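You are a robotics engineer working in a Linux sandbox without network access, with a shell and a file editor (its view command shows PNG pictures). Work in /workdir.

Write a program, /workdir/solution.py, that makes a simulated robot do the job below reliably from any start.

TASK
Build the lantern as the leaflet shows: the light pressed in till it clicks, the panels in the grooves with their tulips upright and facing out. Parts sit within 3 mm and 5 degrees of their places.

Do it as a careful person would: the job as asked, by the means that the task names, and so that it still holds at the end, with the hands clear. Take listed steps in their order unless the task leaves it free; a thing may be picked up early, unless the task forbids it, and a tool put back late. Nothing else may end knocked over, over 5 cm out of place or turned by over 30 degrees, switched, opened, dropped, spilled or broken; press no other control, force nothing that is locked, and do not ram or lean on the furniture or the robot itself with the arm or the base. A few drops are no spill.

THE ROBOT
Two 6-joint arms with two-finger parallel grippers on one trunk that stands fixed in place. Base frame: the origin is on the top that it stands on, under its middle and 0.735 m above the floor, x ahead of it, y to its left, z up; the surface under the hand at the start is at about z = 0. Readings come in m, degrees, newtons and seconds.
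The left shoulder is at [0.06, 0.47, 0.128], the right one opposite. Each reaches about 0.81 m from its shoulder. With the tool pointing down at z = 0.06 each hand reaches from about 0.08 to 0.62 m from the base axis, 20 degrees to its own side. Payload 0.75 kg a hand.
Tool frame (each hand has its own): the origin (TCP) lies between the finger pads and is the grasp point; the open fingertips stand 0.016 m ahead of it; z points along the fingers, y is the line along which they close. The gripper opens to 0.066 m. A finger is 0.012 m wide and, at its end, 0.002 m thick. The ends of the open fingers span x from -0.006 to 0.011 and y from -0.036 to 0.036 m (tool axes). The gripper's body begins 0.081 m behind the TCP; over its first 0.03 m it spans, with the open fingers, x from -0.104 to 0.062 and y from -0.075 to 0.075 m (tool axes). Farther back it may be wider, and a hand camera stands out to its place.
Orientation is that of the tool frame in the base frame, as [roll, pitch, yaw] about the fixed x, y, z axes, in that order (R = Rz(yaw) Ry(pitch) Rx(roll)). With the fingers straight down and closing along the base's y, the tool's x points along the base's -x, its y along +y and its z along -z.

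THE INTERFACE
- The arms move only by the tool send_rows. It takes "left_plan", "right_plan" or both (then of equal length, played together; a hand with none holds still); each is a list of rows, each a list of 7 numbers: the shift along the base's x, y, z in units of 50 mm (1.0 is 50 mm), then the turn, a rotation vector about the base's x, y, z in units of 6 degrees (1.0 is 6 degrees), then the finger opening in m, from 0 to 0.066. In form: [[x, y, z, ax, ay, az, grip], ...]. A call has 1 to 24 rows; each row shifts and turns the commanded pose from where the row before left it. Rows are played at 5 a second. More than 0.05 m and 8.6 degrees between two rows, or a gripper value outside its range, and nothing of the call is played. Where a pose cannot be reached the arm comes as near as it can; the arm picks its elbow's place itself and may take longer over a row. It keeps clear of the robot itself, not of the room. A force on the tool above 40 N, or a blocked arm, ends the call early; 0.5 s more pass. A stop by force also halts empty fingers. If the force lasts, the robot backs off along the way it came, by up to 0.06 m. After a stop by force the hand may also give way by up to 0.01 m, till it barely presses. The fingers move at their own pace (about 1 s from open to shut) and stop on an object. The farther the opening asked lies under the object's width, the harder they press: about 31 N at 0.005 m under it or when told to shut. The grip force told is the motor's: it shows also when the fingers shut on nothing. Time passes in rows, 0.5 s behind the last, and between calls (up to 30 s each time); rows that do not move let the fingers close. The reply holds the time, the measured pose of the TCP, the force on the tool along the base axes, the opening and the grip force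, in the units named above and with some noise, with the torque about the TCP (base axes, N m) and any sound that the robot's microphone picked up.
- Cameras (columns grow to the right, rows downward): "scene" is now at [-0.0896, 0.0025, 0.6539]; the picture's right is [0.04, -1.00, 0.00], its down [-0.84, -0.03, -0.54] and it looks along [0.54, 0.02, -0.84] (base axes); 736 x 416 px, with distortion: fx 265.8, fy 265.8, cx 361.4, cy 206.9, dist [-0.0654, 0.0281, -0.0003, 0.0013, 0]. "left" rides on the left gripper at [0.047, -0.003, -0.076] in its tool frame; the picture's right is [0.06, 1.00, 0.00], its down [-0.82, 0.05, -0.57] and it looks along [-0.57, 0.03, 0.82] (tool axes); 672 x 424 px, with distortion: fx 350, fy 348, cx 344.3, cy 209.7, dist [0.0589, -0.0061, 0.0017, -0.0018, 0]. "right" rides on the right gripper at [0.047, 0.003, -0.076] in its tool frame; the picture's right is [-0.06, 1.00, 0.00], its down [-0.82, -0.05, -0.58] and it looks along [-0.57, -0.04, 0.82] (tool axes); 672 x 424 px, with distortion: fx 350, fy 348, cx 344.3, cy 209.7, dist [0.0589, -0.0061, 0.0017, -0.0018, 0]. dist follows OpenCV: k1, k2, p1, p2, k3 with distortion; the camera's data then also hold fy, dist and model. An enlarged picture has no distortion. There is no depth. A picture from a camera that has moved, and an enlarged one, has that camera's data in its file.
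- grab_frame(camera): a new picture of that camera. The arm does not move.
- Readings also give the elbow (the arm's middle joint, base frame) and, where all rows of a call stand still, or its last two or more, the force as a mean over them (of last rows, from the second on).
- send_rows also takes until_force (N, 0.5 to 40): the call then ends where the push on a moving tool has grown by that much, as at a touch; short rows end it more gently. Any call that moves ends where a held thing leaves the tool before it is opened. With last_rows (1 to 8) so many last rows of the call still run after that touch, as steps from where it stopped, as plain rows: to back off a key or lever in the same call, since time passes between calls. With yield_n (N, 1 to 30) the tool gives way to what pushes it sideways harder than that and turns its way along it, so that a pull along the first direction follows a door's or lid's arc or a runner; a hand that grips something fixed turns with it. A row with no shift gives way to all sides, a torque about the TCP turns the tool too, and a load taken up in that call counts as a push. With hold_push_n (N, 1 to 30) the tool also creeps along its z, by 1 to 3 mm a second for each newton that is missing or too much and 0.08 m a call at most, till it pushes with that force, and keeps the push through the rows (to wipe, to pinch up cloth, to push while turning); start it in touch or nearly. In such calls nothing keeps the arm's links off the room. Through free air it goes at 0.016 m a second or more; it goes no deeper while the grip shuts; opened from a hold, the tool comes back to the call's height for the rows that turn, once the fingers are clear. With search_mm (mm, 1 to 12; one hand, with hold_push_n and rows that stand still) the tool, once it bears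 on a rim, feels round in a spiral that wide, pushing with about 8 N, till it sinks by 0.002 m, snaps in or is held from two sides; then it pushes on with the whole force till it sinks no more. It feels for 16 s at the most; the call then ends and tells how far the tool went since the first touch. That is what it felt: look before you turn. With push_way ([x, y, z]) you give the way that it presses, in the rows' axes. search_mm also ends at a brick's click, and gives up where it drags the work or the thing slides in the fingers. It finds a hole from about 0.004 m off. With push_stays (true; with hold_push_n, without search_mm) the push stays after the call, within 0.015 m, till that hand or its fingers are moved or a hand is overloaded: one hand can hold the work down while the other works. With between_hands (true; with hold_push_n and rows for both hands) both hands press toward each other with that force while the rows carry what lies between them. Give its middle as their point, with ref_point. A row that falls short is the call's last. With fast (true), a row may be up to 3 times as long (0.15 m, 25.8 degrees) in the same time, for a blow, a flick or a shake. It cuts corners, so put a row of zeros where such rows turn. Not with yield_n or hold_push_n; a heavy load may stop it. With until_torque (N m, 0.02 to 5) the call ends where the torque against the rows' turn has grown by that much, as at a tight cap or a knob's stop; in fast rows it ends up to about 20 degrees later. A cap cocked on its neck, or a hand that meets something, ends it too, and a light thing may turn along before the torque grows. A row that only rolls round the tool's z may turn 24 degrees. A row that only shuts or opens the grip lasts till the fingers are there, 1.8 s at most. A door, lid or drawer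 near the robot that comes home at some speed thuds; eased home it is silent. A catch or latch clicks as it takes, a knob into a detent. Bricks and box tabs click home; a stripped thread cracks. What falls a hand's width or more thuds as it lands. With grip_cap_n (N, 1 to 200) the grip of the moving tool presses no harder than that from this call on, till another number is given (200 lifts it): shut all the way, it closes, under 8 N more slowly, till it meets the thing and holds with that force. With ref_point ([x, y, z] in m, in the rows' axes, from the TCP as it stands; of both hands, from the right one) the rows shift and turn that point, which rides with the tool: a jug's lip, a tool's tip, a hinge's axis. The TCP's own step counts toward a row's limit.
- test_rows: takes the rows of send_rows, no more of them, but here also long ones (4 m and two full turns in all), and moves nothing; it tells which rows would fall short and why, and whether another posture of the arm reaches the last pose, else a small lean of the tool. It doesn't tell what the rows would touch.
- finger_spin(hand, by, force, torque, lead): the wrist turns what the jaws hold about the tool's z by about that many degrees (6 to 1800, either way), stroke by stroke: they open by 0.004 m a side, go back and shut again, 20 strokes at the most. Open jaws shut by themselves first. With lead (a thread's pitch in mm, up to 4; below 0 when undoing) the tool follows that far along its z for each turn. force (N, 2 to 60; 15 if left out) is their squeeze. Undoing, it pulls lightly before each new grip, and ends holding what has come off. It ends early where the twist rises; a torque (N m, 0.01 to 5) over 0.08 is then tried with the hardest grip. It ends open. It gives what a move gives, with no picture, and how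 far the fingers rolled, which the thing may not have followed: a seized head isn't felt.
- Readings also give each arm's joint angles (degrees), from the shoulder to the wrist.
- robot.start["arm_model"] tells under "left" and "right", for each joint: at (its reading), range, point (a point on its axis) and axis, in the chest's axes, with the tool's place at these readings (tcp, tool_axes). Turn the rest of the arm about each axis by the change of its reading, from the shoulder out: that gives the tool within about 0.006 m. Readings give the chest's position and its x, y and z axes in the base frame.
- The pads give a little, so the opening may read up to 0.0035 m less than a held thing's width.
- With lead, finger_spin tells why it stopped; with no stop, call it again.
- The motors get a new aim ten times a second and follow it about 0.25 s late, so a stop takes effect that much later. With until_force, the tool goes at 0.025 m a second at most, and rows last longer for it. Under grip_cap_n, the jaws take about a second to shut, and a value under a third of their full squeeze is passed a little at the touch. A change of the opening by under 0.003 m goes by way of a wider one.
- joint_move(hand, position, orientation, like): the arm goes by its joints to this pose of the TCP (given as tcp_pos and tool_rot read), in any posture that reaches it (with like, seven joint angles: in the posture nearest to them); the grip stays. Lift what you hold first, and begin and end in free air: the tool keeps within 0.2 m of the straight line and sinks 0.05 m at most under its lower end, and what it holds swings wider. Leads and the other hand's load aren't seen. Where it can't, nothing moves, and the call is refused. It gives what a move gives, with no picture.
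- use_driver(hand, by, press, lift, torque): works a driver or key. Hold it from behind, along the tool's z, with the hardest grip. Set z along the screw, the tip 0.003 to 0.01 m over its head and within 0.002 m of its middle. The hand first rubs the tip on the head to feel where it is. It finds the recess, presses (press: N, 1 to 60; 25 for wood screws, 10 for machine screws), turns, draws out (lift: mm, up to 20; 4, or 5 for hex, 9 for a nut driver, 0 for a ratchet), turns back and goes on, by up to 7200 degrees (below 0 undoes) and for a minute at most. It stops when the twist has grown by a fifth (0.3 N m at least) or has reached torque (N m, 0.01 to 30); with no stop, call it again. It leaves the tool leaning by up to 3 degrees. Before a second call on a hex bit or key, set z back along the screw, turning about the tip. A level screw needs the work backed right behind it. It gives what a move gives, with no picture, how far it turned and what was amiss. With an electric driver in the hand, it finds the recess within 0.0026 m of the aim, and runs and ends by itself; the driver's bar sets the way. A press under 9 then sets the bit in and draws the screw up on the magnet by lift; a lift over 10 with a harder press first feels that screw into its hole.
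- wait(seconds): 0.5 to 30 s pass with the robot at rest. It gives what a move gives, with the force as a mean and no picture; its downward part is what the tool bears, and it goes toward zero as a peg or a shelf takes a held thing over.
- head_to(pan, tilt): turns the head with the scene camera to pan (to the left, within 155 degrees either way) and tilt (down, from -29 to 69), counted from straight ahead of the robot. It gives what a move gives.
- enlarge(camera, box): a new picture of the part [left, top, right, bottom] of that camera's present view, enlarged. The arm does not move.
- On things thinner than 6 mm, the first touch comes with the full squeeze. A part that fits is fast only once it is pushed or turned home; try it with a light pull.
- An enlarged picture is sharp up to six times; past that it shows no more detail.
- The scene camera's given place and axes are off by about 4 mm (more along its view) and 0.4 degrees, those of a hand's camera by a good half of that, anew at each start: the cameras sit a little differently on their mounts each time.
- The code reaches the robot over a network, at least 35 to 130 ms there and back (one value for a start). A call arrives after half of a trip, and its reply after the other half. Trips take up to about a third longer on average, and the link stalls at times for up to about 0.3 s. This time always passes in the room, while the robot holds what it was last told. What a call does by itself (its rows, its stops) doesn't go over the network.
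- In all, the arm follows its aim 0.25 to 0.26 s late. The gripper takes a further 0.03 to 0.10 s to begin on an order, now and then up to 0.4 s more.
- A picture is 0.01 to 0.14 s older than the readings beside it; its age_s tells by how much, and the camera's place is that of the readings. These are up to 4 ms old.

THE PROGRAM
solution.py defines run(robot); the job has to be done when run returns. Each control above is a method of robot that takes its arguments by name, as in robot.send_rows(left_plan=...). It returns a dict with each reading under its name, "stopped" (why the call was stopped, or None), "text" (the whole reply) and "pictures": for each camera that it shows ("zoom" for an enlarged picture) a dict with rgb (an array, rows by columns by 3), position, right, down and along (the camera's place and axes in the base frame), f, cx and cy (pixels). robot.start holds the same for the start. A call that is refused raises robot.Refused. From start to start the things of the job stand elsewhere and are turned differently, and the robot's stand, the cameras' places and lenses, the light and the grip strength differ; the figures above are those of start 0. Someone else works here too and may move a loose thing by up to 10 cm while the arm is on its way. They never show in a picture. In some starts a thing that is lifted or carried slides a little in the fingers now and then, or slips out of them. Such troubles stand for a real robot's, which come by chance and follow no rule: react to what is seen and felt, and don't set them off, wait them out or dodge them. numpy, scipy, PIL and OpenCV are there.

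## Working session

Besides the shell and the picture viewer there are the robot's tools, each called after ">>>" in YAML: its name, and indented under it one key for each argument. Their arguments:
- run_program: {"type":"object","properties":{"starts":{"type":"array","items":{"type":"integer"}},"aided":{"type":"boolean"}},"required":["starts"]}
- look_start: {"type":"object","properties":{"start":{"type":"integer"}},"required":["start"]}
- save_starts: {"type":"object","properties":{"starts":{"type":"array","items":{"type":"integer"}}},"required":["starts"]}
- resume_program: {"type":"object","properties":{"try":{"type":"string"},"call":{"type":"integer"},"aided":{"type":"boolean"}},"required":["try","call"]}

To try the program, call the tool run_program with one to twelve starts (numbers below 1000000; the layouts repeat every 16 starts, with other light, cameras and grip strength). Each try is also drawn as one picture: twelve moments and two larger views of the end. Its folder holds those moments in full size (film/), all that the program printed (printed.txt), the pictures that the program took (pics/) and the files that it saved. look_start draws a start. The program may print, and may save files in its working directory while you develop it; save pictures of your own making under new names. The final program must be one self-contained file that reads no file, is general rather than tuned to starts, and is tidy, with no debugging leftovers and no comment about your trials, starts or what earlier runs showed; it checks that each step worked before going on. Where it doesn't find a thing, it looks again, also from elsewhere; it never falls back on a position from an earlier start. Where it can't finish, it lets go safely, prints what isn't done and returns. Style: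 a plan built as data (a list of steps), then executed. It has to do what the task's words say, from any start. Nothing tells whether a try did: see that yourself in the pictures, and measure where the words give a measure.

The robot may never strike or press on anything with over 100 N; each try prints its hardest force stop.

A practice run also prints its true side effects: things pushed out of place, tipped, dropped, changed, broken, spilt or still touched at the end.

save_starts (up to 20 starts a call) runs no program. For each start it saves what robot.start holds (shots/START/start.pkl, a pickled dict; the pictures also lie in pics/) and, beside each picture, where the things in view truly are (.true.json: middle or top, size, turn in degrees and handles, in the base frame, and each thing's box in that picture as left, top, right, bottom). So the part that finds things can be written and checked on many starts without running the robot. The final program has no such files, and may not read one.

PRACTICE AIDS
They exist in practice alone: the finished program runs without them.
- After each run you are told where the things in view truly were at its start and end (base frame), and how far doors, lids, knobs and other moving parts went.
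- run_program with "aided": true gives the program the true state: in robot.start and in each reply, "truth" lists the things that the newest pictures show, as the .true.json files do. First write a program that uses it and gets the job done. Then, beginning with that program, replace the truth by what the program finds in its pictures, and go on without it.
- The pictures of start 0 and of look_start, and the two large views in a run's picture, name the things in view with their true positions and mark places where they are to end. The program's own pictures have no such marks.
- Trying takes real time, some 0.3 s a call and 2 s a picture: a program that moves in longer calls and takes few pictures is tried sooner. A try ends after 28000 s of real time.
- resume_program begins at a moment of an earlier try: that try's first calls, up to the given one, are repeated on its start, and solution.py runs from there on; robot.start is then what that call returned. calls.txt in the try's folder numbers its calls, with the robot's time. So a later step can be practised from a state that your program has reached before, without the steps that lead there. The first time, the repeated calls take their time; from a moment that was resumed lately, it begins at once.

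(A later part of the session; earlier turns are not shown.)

```bash
cd /workdir && cat src/g_eyes.py
```

```text
# ---------------------------------------------------------------- knowing where things are
class Tint:
    """A telling colour of a thing: a measure of tones, the least that it has, and where on the thing (mm)."""

    def __init__(self, measure, least, points):
        self.measure, self.least, self.points = measure, least, np.array(points) * MM

    def suits(self, view, body):
        """Whether the body has this colour, as far as the view shows it."""
        points = apply(body.where, self.points)
        points = points[view.shows(points)]
        return 2 * len(points) < len(self.points) or (
            np.median(self.measure(tone(view.colours(view.project(points))))) > self.least)


class Kind:
    """One way in which a thing lies about: the height (mm) of its origin, or of its middle if it has toppled, its
    yaws, and their doubt; the score from which it counts as found; its tint; and, if it is sought by that tint, the
    radius (mm) of the patch."""

    def __init__(self, shape, level, yaws, doubt, least, tint=None, patch=0.0, toppled=False):
        rest = pose(rotation=turn([0, 90, 0])) @ pose(-shape.corners().mean(0)) if toppled else pose()
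        self.shape, self.level, self.stances = shape, level * MM, [pose(yaw=yaw) @ rest for yaw in yaws]
        self.doubt, self.least, self.tint, self.patch = doubt, least, tint, patch * MM

    def suits(self, views, body):
        return self.tint is None or all(self.tint.suits(view, body) for view in views)


def dots(z, *halves):
    """The corners and the middles of the sides of squares at this height."""
    return [(half * x, half * y, z) for half in halves for x in (-1, 0, 1) for y in (-1, 0, 1) if x or y]


SEEN = 0.55  # the score from which a fitted shape counts as seen
BASES = ("plinth", "post board", "panel board")
LOOKALIKES = {"post": (0, 90, 180, 270), "panel": (0, 180)}  # the turns that only a part's faces tell apart
PAPER = Tint(paleness, 2.3, [(0.59 * z, y, z) for y in range(-195, 200, 30) for z in range(10, 260, 24)])
KINDS = {
    "leaflet": Kind(leaflet_shape(), 0, range(-12, 13, 3), doubt_of(8, 3, 0.3, 2), 0.35, PAPER),
    "plinth": Kind(plinth_shape(), PLINTH_TOP, range(-45, 45, 5), doubt_of(5, 5, 0.3, 3), 0.7,
                   Tint(warmth, 0.1, dots(0, 35, 65))),
    "post board": Kind(post_board_shape(True), 0, range(-21, 22, 3), doubt_of(6, 5, 0.3, 2), 0.55),
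    "panel board": Kind(panel_board_shape(True), 0, range(-21, 22, 3), doubt_of(6, 5, 0.3, 2), 0.55),
    "frame": Kind(frame_shape(), RAIL_TOP, range(-45, 45, 5), doubt_of(5, 5, 2, 3), 0.7,
                  Tint(warmth, 0.1, dots(FRAME_THICK, 48, 64))),
    "light": Kind(light_shape(), 5, [0], doubt_of(4, 4, 8, 0), 0.6, Tint(paleness, 2.0, dots(19, 7.5, 14)), 25),
    "lid": Kind(lid_shape(), 14, range(-45, 45, 10), doubt_of(4, 4, 5, 5), 0.65,
                Tint(brassiness, 0.6, dots(KNOB, 3, 6)), 10.5),
    "post": Kind(post_shape(), 24, range(-45, 45, 15), doubt_of(6, 9, 2, 6), 0.68),
    "panel": Kind(panel_shape(), 15, range(-15, 16, 5), doubt_of(5, 8, 5, 3), 0.68),
}
TOPPLED = {
    "post": Kind(post_shape(), 18, range(0, 360, 6), doubt_of(5, 7, 5, 3), 0.68, toppled=True),
    "panel": Kind(panel_shape(), 14, range(0, 180, 6), doubt_of(5, 8, 5, 3), 0.68, toppled=True),
}


class Watcher(Rig):
    """Finds the things in the pictures, and keeps their poses and the arms' calibration up to date."""

    def __init__(self, robot):
        super().__init__(robot)
        self.views = self.match = None  # of the last observation
        self.surveyed, self.missing, self.first_views = False, [], []
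        self.gazes = itertools.cycle([(0, 55), (-8, 50), (8, 60)])  # of the head, for each try at the survey
        self.fitted = {}  # for each part in the lantern, its place in the plinth's axes

    def thing(self, name):
        return next((body for body in self.things if body.name == name), None)

    def landmarks(self):
        return [body for body in self.things
                if body.name != "leaflet" and not self.holder(body) and np.trace(body.doubt[:3, :3]) < 9]

    def seat_hand_cameras(self):
        """Finds how each hand camera sits on its gripper, from the fingertips in its picture."""
        for arm in self.arms:
            camera = Body("camera", where=arm.told_mount, doubt=doubt_of(2.2, tilt=0.25))
            views = [View(picture, camera) for picture in (self.robot.start["pictures"][arm.side],
                                                           self._picture(arm.side, None, None))]
            fingers = Body("fingers", fingertip_shape(Arm.OPEN), np.eye(4))
            search(camera, views, [fingers])
            if Fit(views, [fingers], priors={camera: arm.told_mount}).score(camera) > 0.6:
                arm.mount = camera.where

    def overlaps(self, body):
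        """Whether much of the body would lie within other things, or in the very place of its like."""
        skin, depth = apply(body.where, body.shape.skin), 1 if body.name in TOPPLED else 6
        inside = [distance(skin, other) < (5 if other.name == body.name else -depth) * MM
                  for other in self.things if other is not body]
        return bool(inside) and np.any(inside, axis=0).mean() > 0.3

    def seek(self, name, views, allowed=None, kind=None):
        """The bodies of this name that the views may show, the likeliest first."""
        kind, scenery, found = kind or KINDS[name], self.things, []
        for view in views:
            if kind.patch:
                rise = kind.tint.points[0, 2]
                guesses = [(strength, [shifted(stance, spot - UP * rise) for stance in kind.stances])
                           for spot, strength in spots(view, kind.level + rise, kind.patch, kind.tint.measure, scenery)]
            else:
                reach = 20 if name in LOOKALIKES and kind is KINDS[name] else 60
                guesses = [(0.0, [where])
                           for where in candidates(view, kind.shape, kind.level, kind.stances, scenery, allowed, reach)]
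            for strength, poses in guesses:
                bodies = [Body(name, copy.copy(kind.shape), where, kind.doubt) for where in poses]
                body = max(bodies, key=lambda one: search(one, views, [one], scenery, 2500 // len(poses) + 300))
                fit = Fit([still(one) for one in views], [body], scenery)
                score = fit.score(body) * min(1.0, fit.count(body) / 30)
                if score > kind.least and kind.suits(views, body) and not self.overlaps(body):
                    found.append((score + strength, body))
        return [body for _, body in sorted(found, key=lambda item: -item[0])]

    def find_walls(self, view):
        """Takes the table's right and far edges for walls."""
        for yaw, along in ((-90, np.linspace(0.15, 0.6, 24)), (0, np.r_[-0.56:-0.44:12j, 0.3:0.5:12j])):
            out = np.arange(0.54, 0.9, 2 * MM)
            grid = apply(pose(yaw=yaw), np.stack(np.meshgrid(out, along, [0.0]), -1)[:, :, 0])
            wood = tone(view.colours(view.project(grid)))[..., 1:].sum(2)
            wall, edge = Shape(), out[4 + np.median(wood[:, :-8] - wood[:, 8:], axis=0).argmax()]
            wall.solid((edge / MM, -2000, -100), (2000, 2000, 2000))
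            self.fixtures.append(Body("wall", wall, pose(yaw=yaw)))

    def overview(self):
        return [self.scene_view(around(np.array([0.35, y, 0.03]), 0.26, 0.03)) for y in (0.17, -0.35)]

    def fix(self, arm, without=None):
        """A view from the arm's camera, placed by the landmarks in it (but for those that are left out)."""
        view = self.hand_view(arm)
        hand, marks = view.carrier, [mark for mark in self.landmarks() if mark not in (without or ())]
        best = (-1.0, None, None)
        for count in (0, 4000, 16000)[int(np.trace(hand.doubt[3:, 3:]) > 0.5):]:
            hand.where = arm.tool
            if count:
                search(hand, [view], marks, self.things, count)
            fixed = [Body(mark.name, mark.shape, mark.where) for mark in marks]
            fit = Fit([view], fixed, self.things, {hand: arm.tool})
            best = max(best, (fit.score(hand), hand.where, fit), key=lambda item: item[0])
            if best[0] > 0.68 or fit.count(hand) < 30:
                break
        hand.where = best[1] if best[0] > SEEN and best[2].count(hand) >= 30 else arm.tool
        if without is None:
            self.learn(arm, hand, best[2])
        return view

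    @staticmethod
    def learn(arm, hand, fit):
        """Adds to the arm's calibration what the pictures of a fit, apart from the prior, tell about its hand."""
        if fit.score(hand) > SEEN and fit.count(hand) > 50:
            known = np.linalg.inv(fit.doubt(hand))
            noise = np.linalg.inv(known - np.linalg.inv(hand.doubt) + 1e-3 * np.eye(6))
            seen = nudged(arm.tool, noise @ known @ gap(arm.tool, hand.where))
            arm.calibration.add(arm.joints, gap(arm.chain.forward(arm.joints), seen), 3 * noise)
            hand.doubt, arm.standpoint = 4 * fit.doubt(hand) + doubt_of(0.4, tilt=0.15), (arm.joints, hand)

    def standpoints(self, arm, point, ranges, headings, tilts):
        """Clear postures from which the arm's camera sees the point; headings count from the arm's own bearing."""
        away = point - arm.chain.shoulder
        bearing = np.degrees(np.arctan2(away[1], away[0]))
        load = (arm.load.shape, arm.hold) if arm.load else None
        for heading, tilt, far in itertools.product(headings, tilts, ranges):
            tool = hand_pose((0, 0, 0), bearing + heading, tilt)
            tool[:3, 3] = point - apply(tool, arm.mount[:3, 3] + far * unit([-0.39, 0, 0.92]))
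            joints = arm.joints_for(tool, np.array([0, 0, 90, 0, 60, 0]))
            easy = joints is not None and arm.chain.spare(joints) > 4 and -60 < joints[0] < 115
            if easy and self.clearance(arm, [joints], load=load) > 0.028:
                yield joints

    def level_scene_camera(self, views):
        """Sets the scene camera right by the things that lie flat on the table, and from then on trusts it."""
        flat = [self.thing(name) for name in BASES]
        priors = {body: pose([*body.where[:2, 3], KINDS[body.name].level], yaw=yaw_of(body.where)) for body in flat}
        for body in flat:
            body.doubt = doubt_of(10, 0.15, 0.05, 3)
        fit = Fit(views, flat, self.things, priors, sigmas=(4.0, 3.0, 1.8, 1.2, 0.9, 0.9))
        P('  level',*[fit.score(body) for body in flat])
        self.head.doubt = doubt_of(0)
        for body in flat:
            if fit.score(body) < KINDS[body.name].least:
                raise Trouble(f"the {body.name} is not clearly seen")
            body.doubt = doubt_of(0.4, 0.15, 0.05, 0.15)

    def play_of(self, body, size):
        """The doubt that comes of the body having moved by about this size (mm, degrees), in the ways that it can."""
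        if body.name in BASES:
            return doubt_of(size, 0, 0, 0.5 * size)
        if self.holder(body):
            tool = self.holder(body).tool
            across, closing, along = tool[:3, :3].T
            swing = np.cross(closing, (body.where[:3, 3] - tool[:3, 3]) / MM) * np.radians(1)
            slides = size * np.array([[*across, 0, 0, 0], [*along, 0, 0, 0], [*swing, *closing]])
            return slides.T @ slides + doubt_of(min(size, 2.0), tilt=min(0.6 * size, 1.5))
        return doubt_of(size, tilt=0.7 * size, yaw=0 if body.name == "light" else None)

    def settle(self, body, views):
        """Puts the body where the views show it, looking ever farther from where it should be till it matches;
        a held part may also have slid down. Returns the guess that led there."""
        prior, doubt, best = body.where, body.doubt, (-1.0, None, None, None)
        rounds = [[(0, 0)]] if body in self.fitted else [[(0, 0)], [(0, 2.5)], [(0, 6)]]
        if self.holder(body):
            rounds[1] += [(drop, 2.0) for drop in (5, 9, 13, 17, 22, 27, 32)]
        for guesses in rounds:
            for drop, wider in guesses:
                body.where = guess = raised(prior, -drop * MM)
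                body.doubt = doubt + self.play_of(body, wider)
                if np.trace(body.doubt) > 2:
                    search(body, views, [body], self.things)
                fit = Fit(views, [body], self.things, {body: guess})
                found = fit.score(body) - 0.02 * wider, guess, body.where, body.doubt
                best = max(best, found, key=lambda item: item[0])
            if best[0] > 0.74 or fit.count(body) < 25:
                break
        _, guess, body.where, body.doubt = best
        return guess

    def realign(self, hand, body, marks):
        """The error of a hand that sees few landmarks passes to the body that it looks at. Shifts both to where the
        scene camera shows the body, if all then matches better."""
        places = {mover: mover.where for mover in self.match.movers}
        twin, sight = Body(body.name, body.shape, body.where), unit(body.where[:3, 3] - self.head.where[:3, 3])
        twin.doubt[:3, :3] += 5 ** 2 * (np.eye(3) - np.outer(sight, sight))
        search(twin, [view for view in self.views if view.carrier is self.head], [twin], self.things)
        hand.where, body.where = shifted(hand.where, twin.where[:3, 3] - body.where[:3, 3]), twin.where
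        match = Fit(self.views, [body, *marks], self.things, self.match.priors)
        P('  realign',self.match.score(body,self.head),match.score(body,self.head),self.match.score(),match.score(),gap(places[body],body.where).round(1))
        if match.score() > self.match.score() + 0.01:
            self.match = match
        else:
            for mover, where in places.items():
                mover.where = where

    def observe(self, targets, arms=(), focus=None, views=()):
        """Fits the targets to new pictures from the scene camera and the given arms; returns each one's score."""
        focus = np.vstack([extent(body, 0.015) for body in targets]) if focus is None else focus
        views = [*views, self.scene_view(focus)]
        before, priors, hands = {body: (body.where, body.doubt) for body in targets}, {}, {}
        for arm in arms:
            if arm.standpoint and np.abs(arm.standpoint[0] - arm.joints).max() < 0.06:
                views.append(self.hand_view(arm, focus, arm.standpoint[1]))
                continue
            views.append(self.fix(arm, targets))
            hands[arm] = views[-1].carrier
            priors[hands[arm]] = arm.tool
            if self.window(arm.side, views[-1].place, focus):
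                views.append(self.hand_view(arm, focus, hands[arm]))
        for body in targets:
            priors[body] = self.settle(body, [still(view) for view in views])
        marks = [mark if mark.name == "plinth" else Body(mark.name, mark.shape, mark.where, mark.doubt)
                 for mark in self.landmarks() if mark not in targets]
        self.views, self.match = views, Fit(views, [*targets, *marks], self.things, priors)
        if len(arms) == len(hands) == len(targets) == 1 and self.match.count(targets[0], self.head) > 40:
            self.realign(hands[arms[0]], targets[0], marks)
        scores = [self.match.score(body) * min(1.0, self.match.count(body) / 40) for body in targets]
        for body, score in zip(targets, scores):
            if score > SEEN:
                body.doubt = 4 * self.match.doubt(body) + doubt_of(0.3, tilt=0.15)
                if body.name in LOOKALIKES:
                    orient(body, views, self.things)
            else:
                body.where, body.doubt = before[body]
        for arm, hand in hands.items():
            self.learn(arm, hand, self.match)
        for arm in self.arms:
            if arm.load in targets:
                arm.hold = inverse(arm.tool) @ arm.load.where
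        return scores

    def look_from(self, arm, point, *choices):
        """Takes the arm to where its camera sees the point; tells whether there is such a place."""
        return self.try_travel(arm, itertools.islice(self.standpoints(arm, point, *choices), 3))

    def survey(self):
        """Finds what stands on the table, and learns how the arms' readings err."""
        if self.surveyed:
            return
        self.things = []
        for arm in self.arms:
            arm.calibration = Calibration(arm.chain)
            arm.wake([-0.015, 0.05 * np.sign(arm.chain.shoulder[1]), max(0.01, 0.27 - arm.tool[2, 3])])
            self.park(arm)
        self.turn_head(*next(self.gazes))
        self.seat_hand_cameras()
        self.find_walls(self.lenses["scene"])
        left, right = self.overview()
        for name, views in (("leaflet", [self.lenses["scene"]]), ("plinth", [left, right]),
                            ("post board", [left]), ("panel board", [right])):
            found = self.seek(name, views) or self.seek(name, [self.scene_view(None), *self.overview()])
            if not found:
                raise Trouble(f"the {name} is nowhere to be seen")
            self.things.append(found[0])
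        plinth, post_board, panel_board = self.things[1:]
        close = [self.scene_view(extent(body, 0.01)) for body in self.things[1:]]
        self.level_scene_camera(close)
        self.first_views = self.overview()
        loose = {name: next(self.adopt(name, views), None)
                 for name, views in (("frame", close[1:2]), ("lid", self.first_views), ("light", self.first_views))}
        for arm, board in zip(self.arms, (post_board, panel_board)):
            outward, middle, side = np.sign(arm.chain.shoulder[1]), plinth.where[:3, 3], board.where[:3, 3]
            sights = [((middle + side) / 2, (0.33, 0.3, 0.27), (30 * outward, 0)),
                      (middle, (0.26, 0.22, 0.3), (0, 20, -20)),
                      (side + [-0.04, 0, 0.05], (0.33, 0.3, 0.36), (0, -20 * outward, 20 * outward))]
            views = [self.fix(arm) for sight in sights if self.look_from(arm, *sight, (15, 0, 30, -15, 45))]
            self.park(arm)
            self.single_out(board, views)
        self.surveyed = True
        for name, body in loose.items():
            if body is None:
                self.missing.append(Body(name, where=(post_board if name == "frame" else panel_board).where))
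            elif name != "frame" and not self.confirm(body):
                self.missing.append(body)
        self.find_missing()

    def track(self, base):
        """Follows a base that may have been shifted a little, with all that stands on it; False if it is gone."""
        before, doubt, riders = base.where, base.doubt, self.riders(base)
        found = self.observe([base])[0] > SEEN or self.match.count(base) < 40
        base.doubt = doubt
        if norm(gap(before, base.where)) < 1.2:
            base.where = before
        for rider in riders:
            rider.where = base.where @ inverse(before) @ rider.where
        return found

    def riders(self, base):
        """The things that stand on the base."""
        low, high = base.shape.corners()[[0, -1], :2]
        places = {body: apply(inverse(base.where), body.where[:3, 3])[:2] for body in self.things
                  if body.name in HANDLING and not self.holder(body)}
        return [body for body, place in places.items() if (place > low).all() and (place < high).all()]

    def relocate(self, base):
        """Finds a base that has been moved far, and takes along what stood on it."""
        before, riders, things = base.where, self.riders(base), self.things
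        self.things = [body for body in things if body is not base and body not in riders]
        view = self.scene_view(around(before[:3, 3], 0.25, 0.05))
        kind = copy.copy(KINDS[base.name])
        kind.shape, kind.least = base.shape, 0.4
        found = self.seek(base.name, [view], close_to(before[:3, 3], 0.16), kind)
        self.things = things
        if not found:
            raise Trouble(f"the {base.name} is nowhere to be seen")
        where = found[0].where
        base.where = pose([*where[:2, 3], before[2, 3]], yaw=yaw_of(before) + wrap(yaw_of(where) - yaw_of(before), 90))
        for rider in riders:
            rider.where = base.where @ inverse(before) @ rider.where
        if not self.track(base):
            raise Trouble(f"the {base.name} is not clearly seen")

    def find_missing(self):
        while self.missing:
            if not self.find(self.missing[0].name, self.missing[0].where[:3, 3] * [1, 1, 0]):
                raise Trouble(f"the {self.missing[0].name} is nowhere to be seen")
            self.missing.pop(0)

    def review(self, parts):
        """Checks that the bases and these parts are still where they were, and finds again those that are not."""
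        for base in map(self.thing, BASES):
            if not self.track(base):
                self.relocate(base)
        for part in parts:
            before, doubt = part.where, part.doubt
            if self.observe([part])[0] > SEEN + 0.1 and norm(gap(before, part.where)) < 2:
                part.where, part.doubt = before, doubt
            elif not self.confirm(part):
                self.missing.append(part)
        self.find_missing()

    def look_at(self, points, body=None):
        """Takes the nearer hand that can do so to where it best sees the points; returns its arm, or None."""
        middle, others = points.mean(0), [other for other in self.things if other is not body]
        for arm in sorted(self.arms, key=lambda one: norm(one.chain.shoulder - middle)):
            self.park(self.other(arm))
            places = self.standpoints(arm, middle, (0.22, 0.26, 0.31), (0, -20, 20, -40, 40), (20, 5, 35, -15, 50))
            places = sorted(itertools.islice(places, 24), key=lambda q: int(4 * covered(points, arm.eye_at(q), others)))
            if not arm.load and self.try_travel(arm, places[:3]):
                return arm
        return None

    def confirm(self, body):
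        """Looks at a loose thing from close by, and forgets it if it is not there; tells whether it is."""
        arm = self.look_at(apply(body.where, body.shape.skin), body)
        body.doubt = body.doubt + self.play_of(body, 1.5)
        if self.observe([body], [arm] if arm else [])[0] < KINDS[body.name].least or self.overlaps(body):
            self.things.remove(body)
        return body in self.things

    def adopt(self, name, views, arms=(), allowed=None, kind=None):
        """Seeks one more loose thing in the views; takes in, and yields, each find that enlarged views bear out."""
        kind = kind or KINDS[name]
        for body in self.seek(name, views, allowed, kind)[:3]:
            self.things.append(body)
            if self.observe([body], arms)[0] > kind.least and kind.suits(views, body):
                yield body
            else:
                self.things.remove(body)

    def find(self, name, near):
        """Looks for a loose thing with the scene camera, then with the hands; tells whether it is found. A post or
        panel, which any straight edges resemble, is sought only where the scene has changed."""
        for arm in self.arms:
            self.park(arm)
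        views, allowed = self.overview(), close_to(near, 0.35)
        if name in TOPPLED:
            parts = [body for body in self.things if body.name in HANDLING]
            views = [view.since(earlier, parts) for view, earlier in zip(views, self.first_views)]
            return any(self.confirm(body) for kind in (KINDS[name], TOPPLED[name])
                       for body in self.adopt(name, views, (), allowed, kind))
        return any(self.confirm(body) for looks, arms in self.comb(views, near)
                   for body in self.adopt(name, looks, arms, allowed))

    def comb(self, views, near):
        """Yields these views, then views from the hands of the likeliest places not yet seen, each with its arms."""
        yield views, []
        grid = np.array(list(itertools.product(np.arange(0.08, 0.75, 0.025), np.arange(-0.7, 0.7, 0.025), [0.03])))
        hope = np.all([distance(grid, other) > 0 for other in self.things + self.fixtures], axis=0)
        hope = hope * np.exp(-np.linalg.norm(grid - near, axis=1) / 0.2)
        close = np.exp(-0.5 * (np.linalg.norm(grid - grid[:, None], axis=2) / 0.05) ** 2)
        for _ in range(14):
            hope *= np.where(np.any([view.shows(grid, self.things, 25) for view in views], axis=0), 0.15, 1)
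            best = (close @ hope * (hope > 0)).argmax()
            hope *= 1 - 0.7 * close[best]
            arm = self.look_at(around(grid[best], 0.02, 0.005))
            if arm:
                views = [self.fix(arm)]
                yield views, [arm]

    def single_out(self, board, views):
        """Makes each post or panel in a board's rack a thing of its own."""
        if board.name == "post board":
            board.shape = post_board_shape()
            parts = [Body("post", post_shape(), board.where @ pose(np.array([x, y, RACK_TOP]) * MM),
                          doubt_of(1, 0.3, 0.3, 1.5)) for x, y in RACK_POSTS]
        else:
            board.shape = panel_board_shape()
            parts = [Body("panel", panel_shape(), board.where @ pose(np.array([x, y, BOARD_TOP]) * MM, turn([0, 3, 0])),
                          np.diag([0.7, 1.0, 0.3, 0.2, 1.0, 0.4]) ** 2) for x, y in RACK_PANELS]
        self.things += parts
        self.observe(parts, views=views)
        if np.median(self.observe(parts, views=views)) < SEEN:
            raise Trouble(f"the rack on the {board.name} is not clearly seen")


def face_tones(body, points, normal, views, scenery):
    """For each view that faces these points of a body (mm; rows of points), the tones of the rows that it shows."""
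    world = apply(body.where, points * MM)
    for view in views:
        sight = unit(view.place[:3, 3] - world.mean((0, 1)))
        facing = sight @ body.where[:3, :3] @ normal
        shown = view.shows(world.reshape(-1, 3) + 2 * MM * sight, scenery).reshape(world.shape[:2]).all(1)
        if facing > 0.07 and shown.sum() > 3:
            yield facing * shown.mean(), tone(view.colours(view.project(world[shown])))


def by_grooves(post, views, scenery):
    """For each quarter turn of the post, how well its grooves then lie where the pictures show dark lines."""
    strip = np.array([[(10, y, z) for y in (-6, -1.2, 0, 1.2, 6)] for z in np.linspace(12, POST - 8, 16)])
    evidence = np.zeros(4)
    for k in range(4):
        quarter = turn([0, 0, 90 * k])
        for weight, tones in face_tones(post, strip @ quarter.T, quarter[:, 0], views, scenery):
            dip = np.median(tones[:, [0, 4], 0].min(1) - tones[:, 1:4, 0].min(1))
            evidence[k] += weight * np.clip(dip / 0.1 - 1, -1, 1)
    return evidence + np.roll(evidence, -1)


def by_tulip(panel, views, scenery):
    """For each half turn of the panel, how well its front then lies where the pictures show its red face."""
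    patch = np.array([[(-1.5, y, z)] for y in (-40, -30, 30, 40) for z in np.linspace(70, PANEL_HEIGHT - 6, 6)])
    evidence = 0.0
    for side in (1, -1):
        for weight, tones in face_tones(panel, patch * [side, 1, 1], [-side, 0, 0], views, scenery):
            evidence += side * weight * np.clip(np.median(tones[..., 1]) / 0.13 - 1, -1, 1)
    return np.array([evidence, -evidence])


def orient(part, views, scenery):
    """Adds up what the views tell of which way round a post or panel is, and turns its pose accordingly."""
    part.evidence = part.evidence + (by_grooves if part.name == "post" else by_tulip)(part, views, scenery)
    best = part.evidence.argmax()
    part.where, part.evidence = part.where @ pose(yaw=LOOKALIKES[part.name][best]), np.roll(part.evidence, -best)


def close_to(point, radius):
    """A test of whether a spot lies, give or take some slack, within the radius of the point."""
    return lambda spot, slack: norm(spot[:2] - point[:2]) < radius + slack


def still(view):
    """The same view with its camera held in place."""
    held = copy.copy(view)
    held.carrier = Body(view.carrier.name, where=view.carrier.where)
    return held
```

```bash
cd /workdir && cat t51.py | head -30; cat devrun.py; cat res.sh; cat synth.py
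```

```text
from synth import *
def near(b,arm,q,op,spare):
    tool=arm.tool_at(q);sk=hand_shape(op).skin;pts=apply(tool,sk);o={}
    for x in b.things+b.fixtures:
        if x is spare: continue
        d=distance(pts,x);c=[(d.min(),sk[d.argmin()])]
        if x.name in HANDLING:
            l=apply(inverse(tool)@x.where,x.shape.skin);d=distance(l,Body('h',hand_shape(op),pose()));c.append((d.min(),l[d.argmin()]))
        for d,p in c:
            if d<o.get(x.name,(.014,))[0]: o[x.name]=(d,p)
    return o
def rep(b,arm,path,op,spare):
    o={}
    for q in path:
        for k,v in near(b,arm,q,op,spare).items():
            if v[0]<o.get(k,(1,))[0]: o[k]=v
    return ' '.join(f'{k} {v[0]/MM:.1f}@{(v[1]/MM).round().astype(int)}' for k,v in o.items())
def tops(b,name,spot,n):
    G=HANDLING[name].grips;keep=list(G)
    for _ in range(n):
        m=b.best_move(b.loose(name),b.seat(spot))
        if m is None: break
        a=m.arm;op=HANDLING[name].opening
        print(show(m),'tilt',round(180-tilt_of(m.grip)),(m.grip[:3,3]/MM).round(),m.start.round(),m.end.round(),'| S',rep(b,a,[m.start,*a.line(m.start,backed(a.tool_at(m.start)))],op,m.part),'| E',rep(b,a,[m.end],op,m.part),'q3 up',a.joints_for(raised(a.tool_at(m.end),spot.depth+OVER),m.end)[2].round(),flush=True)
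        G[:]=[g for g in G if g[1] is not m.grip]
    G[:]=keep
if __name__=='__main__':
    st=plan()
    for t,n in (('029_start145',47),):
        b=state(t,n);tops(b,'light',st[1][3],5)
import resource, pickle, time, traceback, io, base64, zlib
np.set_printoptions(precision=2,suppress=True,linewidth=200)
def P(*a): print(*[round(float(x),2) if isinstance(x,(float,np.floating)) else x for x in a],file=open('out.txt','a'))
class Recorder:
    def __init__(s,robot):
        s.r=robot;s.start=robot.start;s.Refused=robot.Refused;s.n=0;s.f=open('log.pkl','wb');s.keep('start',{},robot.start)
    def keep(s,name,kw,rep):
        d=dict(rep);d['pictures']={k:{a:b for a,b in v.items() if a!='rgb'} for k,v in (rep.get('pictures') or {}).items()}
        pickle.dump((name,kw,d),s.f);s.f.flush()
    def __getattr__(s,name):
        def f(**kw):
            s.n+=1;t=time.time();rep=getattr(s.r,name)(**kw);s.keep(name,kw,dict(rep,wall=(t,time.time())));return rep
        return f
class Pk(pickle.Pickler):
    def persistent_id(s,o):
        if type(o).__name__ in('Recorder','Replay'): return 'ROBOT'
        if isinstance(o,np.ndarray) and o.size>100000: return 'BIG'
        if isinstance(o,(type,type(P))) and globals().get(o.__name__) is o: return o.__name__
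class Un(pickle.Unpickler):
    def persistent_load(s,k): return s.robot if k=='ROBOT' else None if k=='BIG' else globals()[k]
def dump(o,name): Pk(open(name,'wb')).dump(o)
def undump(data,robot):
    u=Un(io.BytesIO(data));u.robot=robot;return u.load()
def overlay(view,bodies,scenery=(),col=(0,255,255)):
    im=view.rgb.copy()
    for b in bodies:
        t=Trace(view,b,scenery,spacing=4)
        for u,v in np.round(t.pixels()).astype(int): im[v:v+1,u:u+1]=col;im[v+1,u]=col;im[v,u+1]=col
    return im
def shot(name,ims):
    h=max(i.shape[0] for i in ims);w=max(i.shape[1] for i in ims);cols=min(2,len(ims))
    o=np.zeros((h*((len(ims)+cols-1)//cols),w*cols,3),np.uint8)
    for k,i in enumerate(ims): o[(k//cols)*h:(k//cols)*h+i.shape[0],(k%cols)*w:(k%cols)*w+i.shape[1]]=i
    cv2.imwrite(name+'.jpg',o[...,::-1],[cv2.IMWRITE_JPEG_QUALITY,92])
def spy(cls):
    obs=cls.observe
    def observe(s,targets,arms=(),focus=None,views=()):
        w=[b.where for b in targets];t=[a.tool for a in arms];t0=time.process_time();r=obs(s,targets,arms,focus,views)
        P('  obs',s.robot.n,*[f'{b.name} {x:.2f} {gap(v,b.where).round(1)}' for b,v,x in zip(targets,w,r)],*[f'{a.side[0]}{gap(x,a.tool).round(1)}' for a,x in zip(arms,t)],'%.1fs'%(time.process_time()-t0))
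        if type(s.robot).__name__=='Recorder':
            ims=[]
            for v in s.views:
                v2=copy.copy(v);v2.rgb=overlay(v,[b for b in s.landmarks() if b not in targets],s.things,(255,0,255));ims.append(overlay(v2,targets,s.things))
            shot('o%03d'%s.robot.n,ims)
        return r
    cls.observe=observe
    st=Arm.trim
    def trim(s,target,point=(0,0,0),*a,**k):
        e=lambda:((apply(s.tool,point)-apply(target,point))/MM).round(1);e0=e();n=s.rig.robot.n;r=st(s,target,point,*a,**k)
        P('  trim',n,e0,'->',e(),gap(target,s.tool)[3:].round(1),s.rig.robot.n-n);return r
    Arm.trim=trim
spy(Watcher)
def wrapped(robot): return Recorder(robot) if type(robot).__name__!='Replay' else robot
def check(rig): dump(rig,f'state_{rig.robot.n}.pkl');P('state',rig.robot.n,resource.getrusage(0).ru_maxrss//1024,'MB')
def resumed(robot):
    robot=wrapped(robot);rig=undump(zlib.decompress(base64.b64decode(STATE)),robot)
    if type(robot).__name__=='Recorder': robot.n=CALL
    return rig
def tilt_of(a): return float(np.degrees(np.arccos(np.clip(a[2, 2], -1, 1))))
#!/bin/bash
# res.sh try call extra.py
cd /workdir; python3 - "$1" "$2" > state_tmp.py <<'PY'
import sys,zlib,base64,glob
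d=sorted(glob.glob(f'/workdir/runs/{sys.argv[1]}*'))[0]
print('STATE=%r\nCALL=%s'%(base64.b64encode(zlib.compress(open(f'{d}/state_{sys.argv[2]}.pkl','rb').read())),sys.argv[2]))
PY
shift; shift; ./build.sh state_tmp.py "$@"
from dev import *
class Fake:
    def __init__(s,k): s.start=pickle.load(open(f'/workdir/shots/{k%16}/start.pkl','rb'))
EXTRA={8:{'puck light':[{'centre':[.53,-.263,.019],'yaw':0}]},3:{'lantern lid':[{'centre':[.495,-.472,.027],'yaw':-132}]}}
def synth(k,cls=None):
    rig=(cls or Planner)(Fake(k));T=truth(k);T={**EXTRA.get(k,{}),**T};pl=T['lantern plinth'][0]['centre'];d=doubt_of(.3)
    add=lambda n,sh,w:rig.things.append(Body(n,sh,w,d))
    add('leaflet',leaflet_shape(),pose([pl[0]+.21,T['lantern leaflet'][0]['centre'][1],0]))
    add('plinth',plinth_shape(),pose([*pl[:2],.028]))
    b=pose([pl[0]+.05,pl[1]+.28,0]);add('post board',post_board_shape(),b)
    for (x,y),yaw in zip(RACK_POSTS,(-90,180,0,0)): add('post',post_shape(),b@pose(np.array([x,y,25])*MM,yaw=yaw))
    pb=T['panel board'][0];b=pose([*pb['centre'][:2],0],yaw=pb['yaw']+90);add('panel board',panel_board_shape(),b)
    for (x,y) in RACK_PANELS: add('panel',panel_shape(),b@pose(np.array([x,y,9])*MM,turn([0,3,0])))
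    add('frame',frame_shape(),pose([pl[0]+.095,pl[1]+.28,.021]))
    t=T['puck light'][0];add('light',light_shape(),pose(np.array(t['centre'])-[0,0,.014]))
    t=T['lantern lid'][0];add('lid',lid_shape(),pose(np.array(t['centre'])-[0,0,.011],yaw=t['yaw']))
    for yaw,o in((-90,.615-pl[1]),(0,pl[0]+.43)):
        w=Shape();w.solid((o/MM,-2000,-100),(2000,2000,2000));rig.fixtures.append(Body('wall',w,pose(yaw=yaw)))
    for a in rig.arms: a.joints=a.aim=np.array([5.0,-22,85,0,105,0])
    return rig
Arm.permits=lambda s,q:True
def show(m):
    t=m.arm.tool_at(m.end);return '%s%.1f t%d'%(m.arm.side[0],m.cost,round(180-tilt_of(t)))
if __name__=='__main__':
  for k in map(int,sys.argv[1:]):
    rig=synth(k,Builder);o=[];t0=time.time()
    for st in plan():
        if st[1] is not Builder.fit: continue
        for _ in range(2):
            try: m=rig.choose(st[2],st[3],st[4] if len(st)>4 else None)
            except Trouble: o.append('NONE');break
            m.part.where=m.arm.tool_at(m.end)@inverse(m.grip);o.append(st[2][:2]+' '+show(m))
            p=rig.sits(m.part,rig.seat(st[3]))
            if p is not None: rig.fitted[m.part]=p;break
    print(k,'|'.join(o),'%.0fs'%(time.time()-t0),flush=True)
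```

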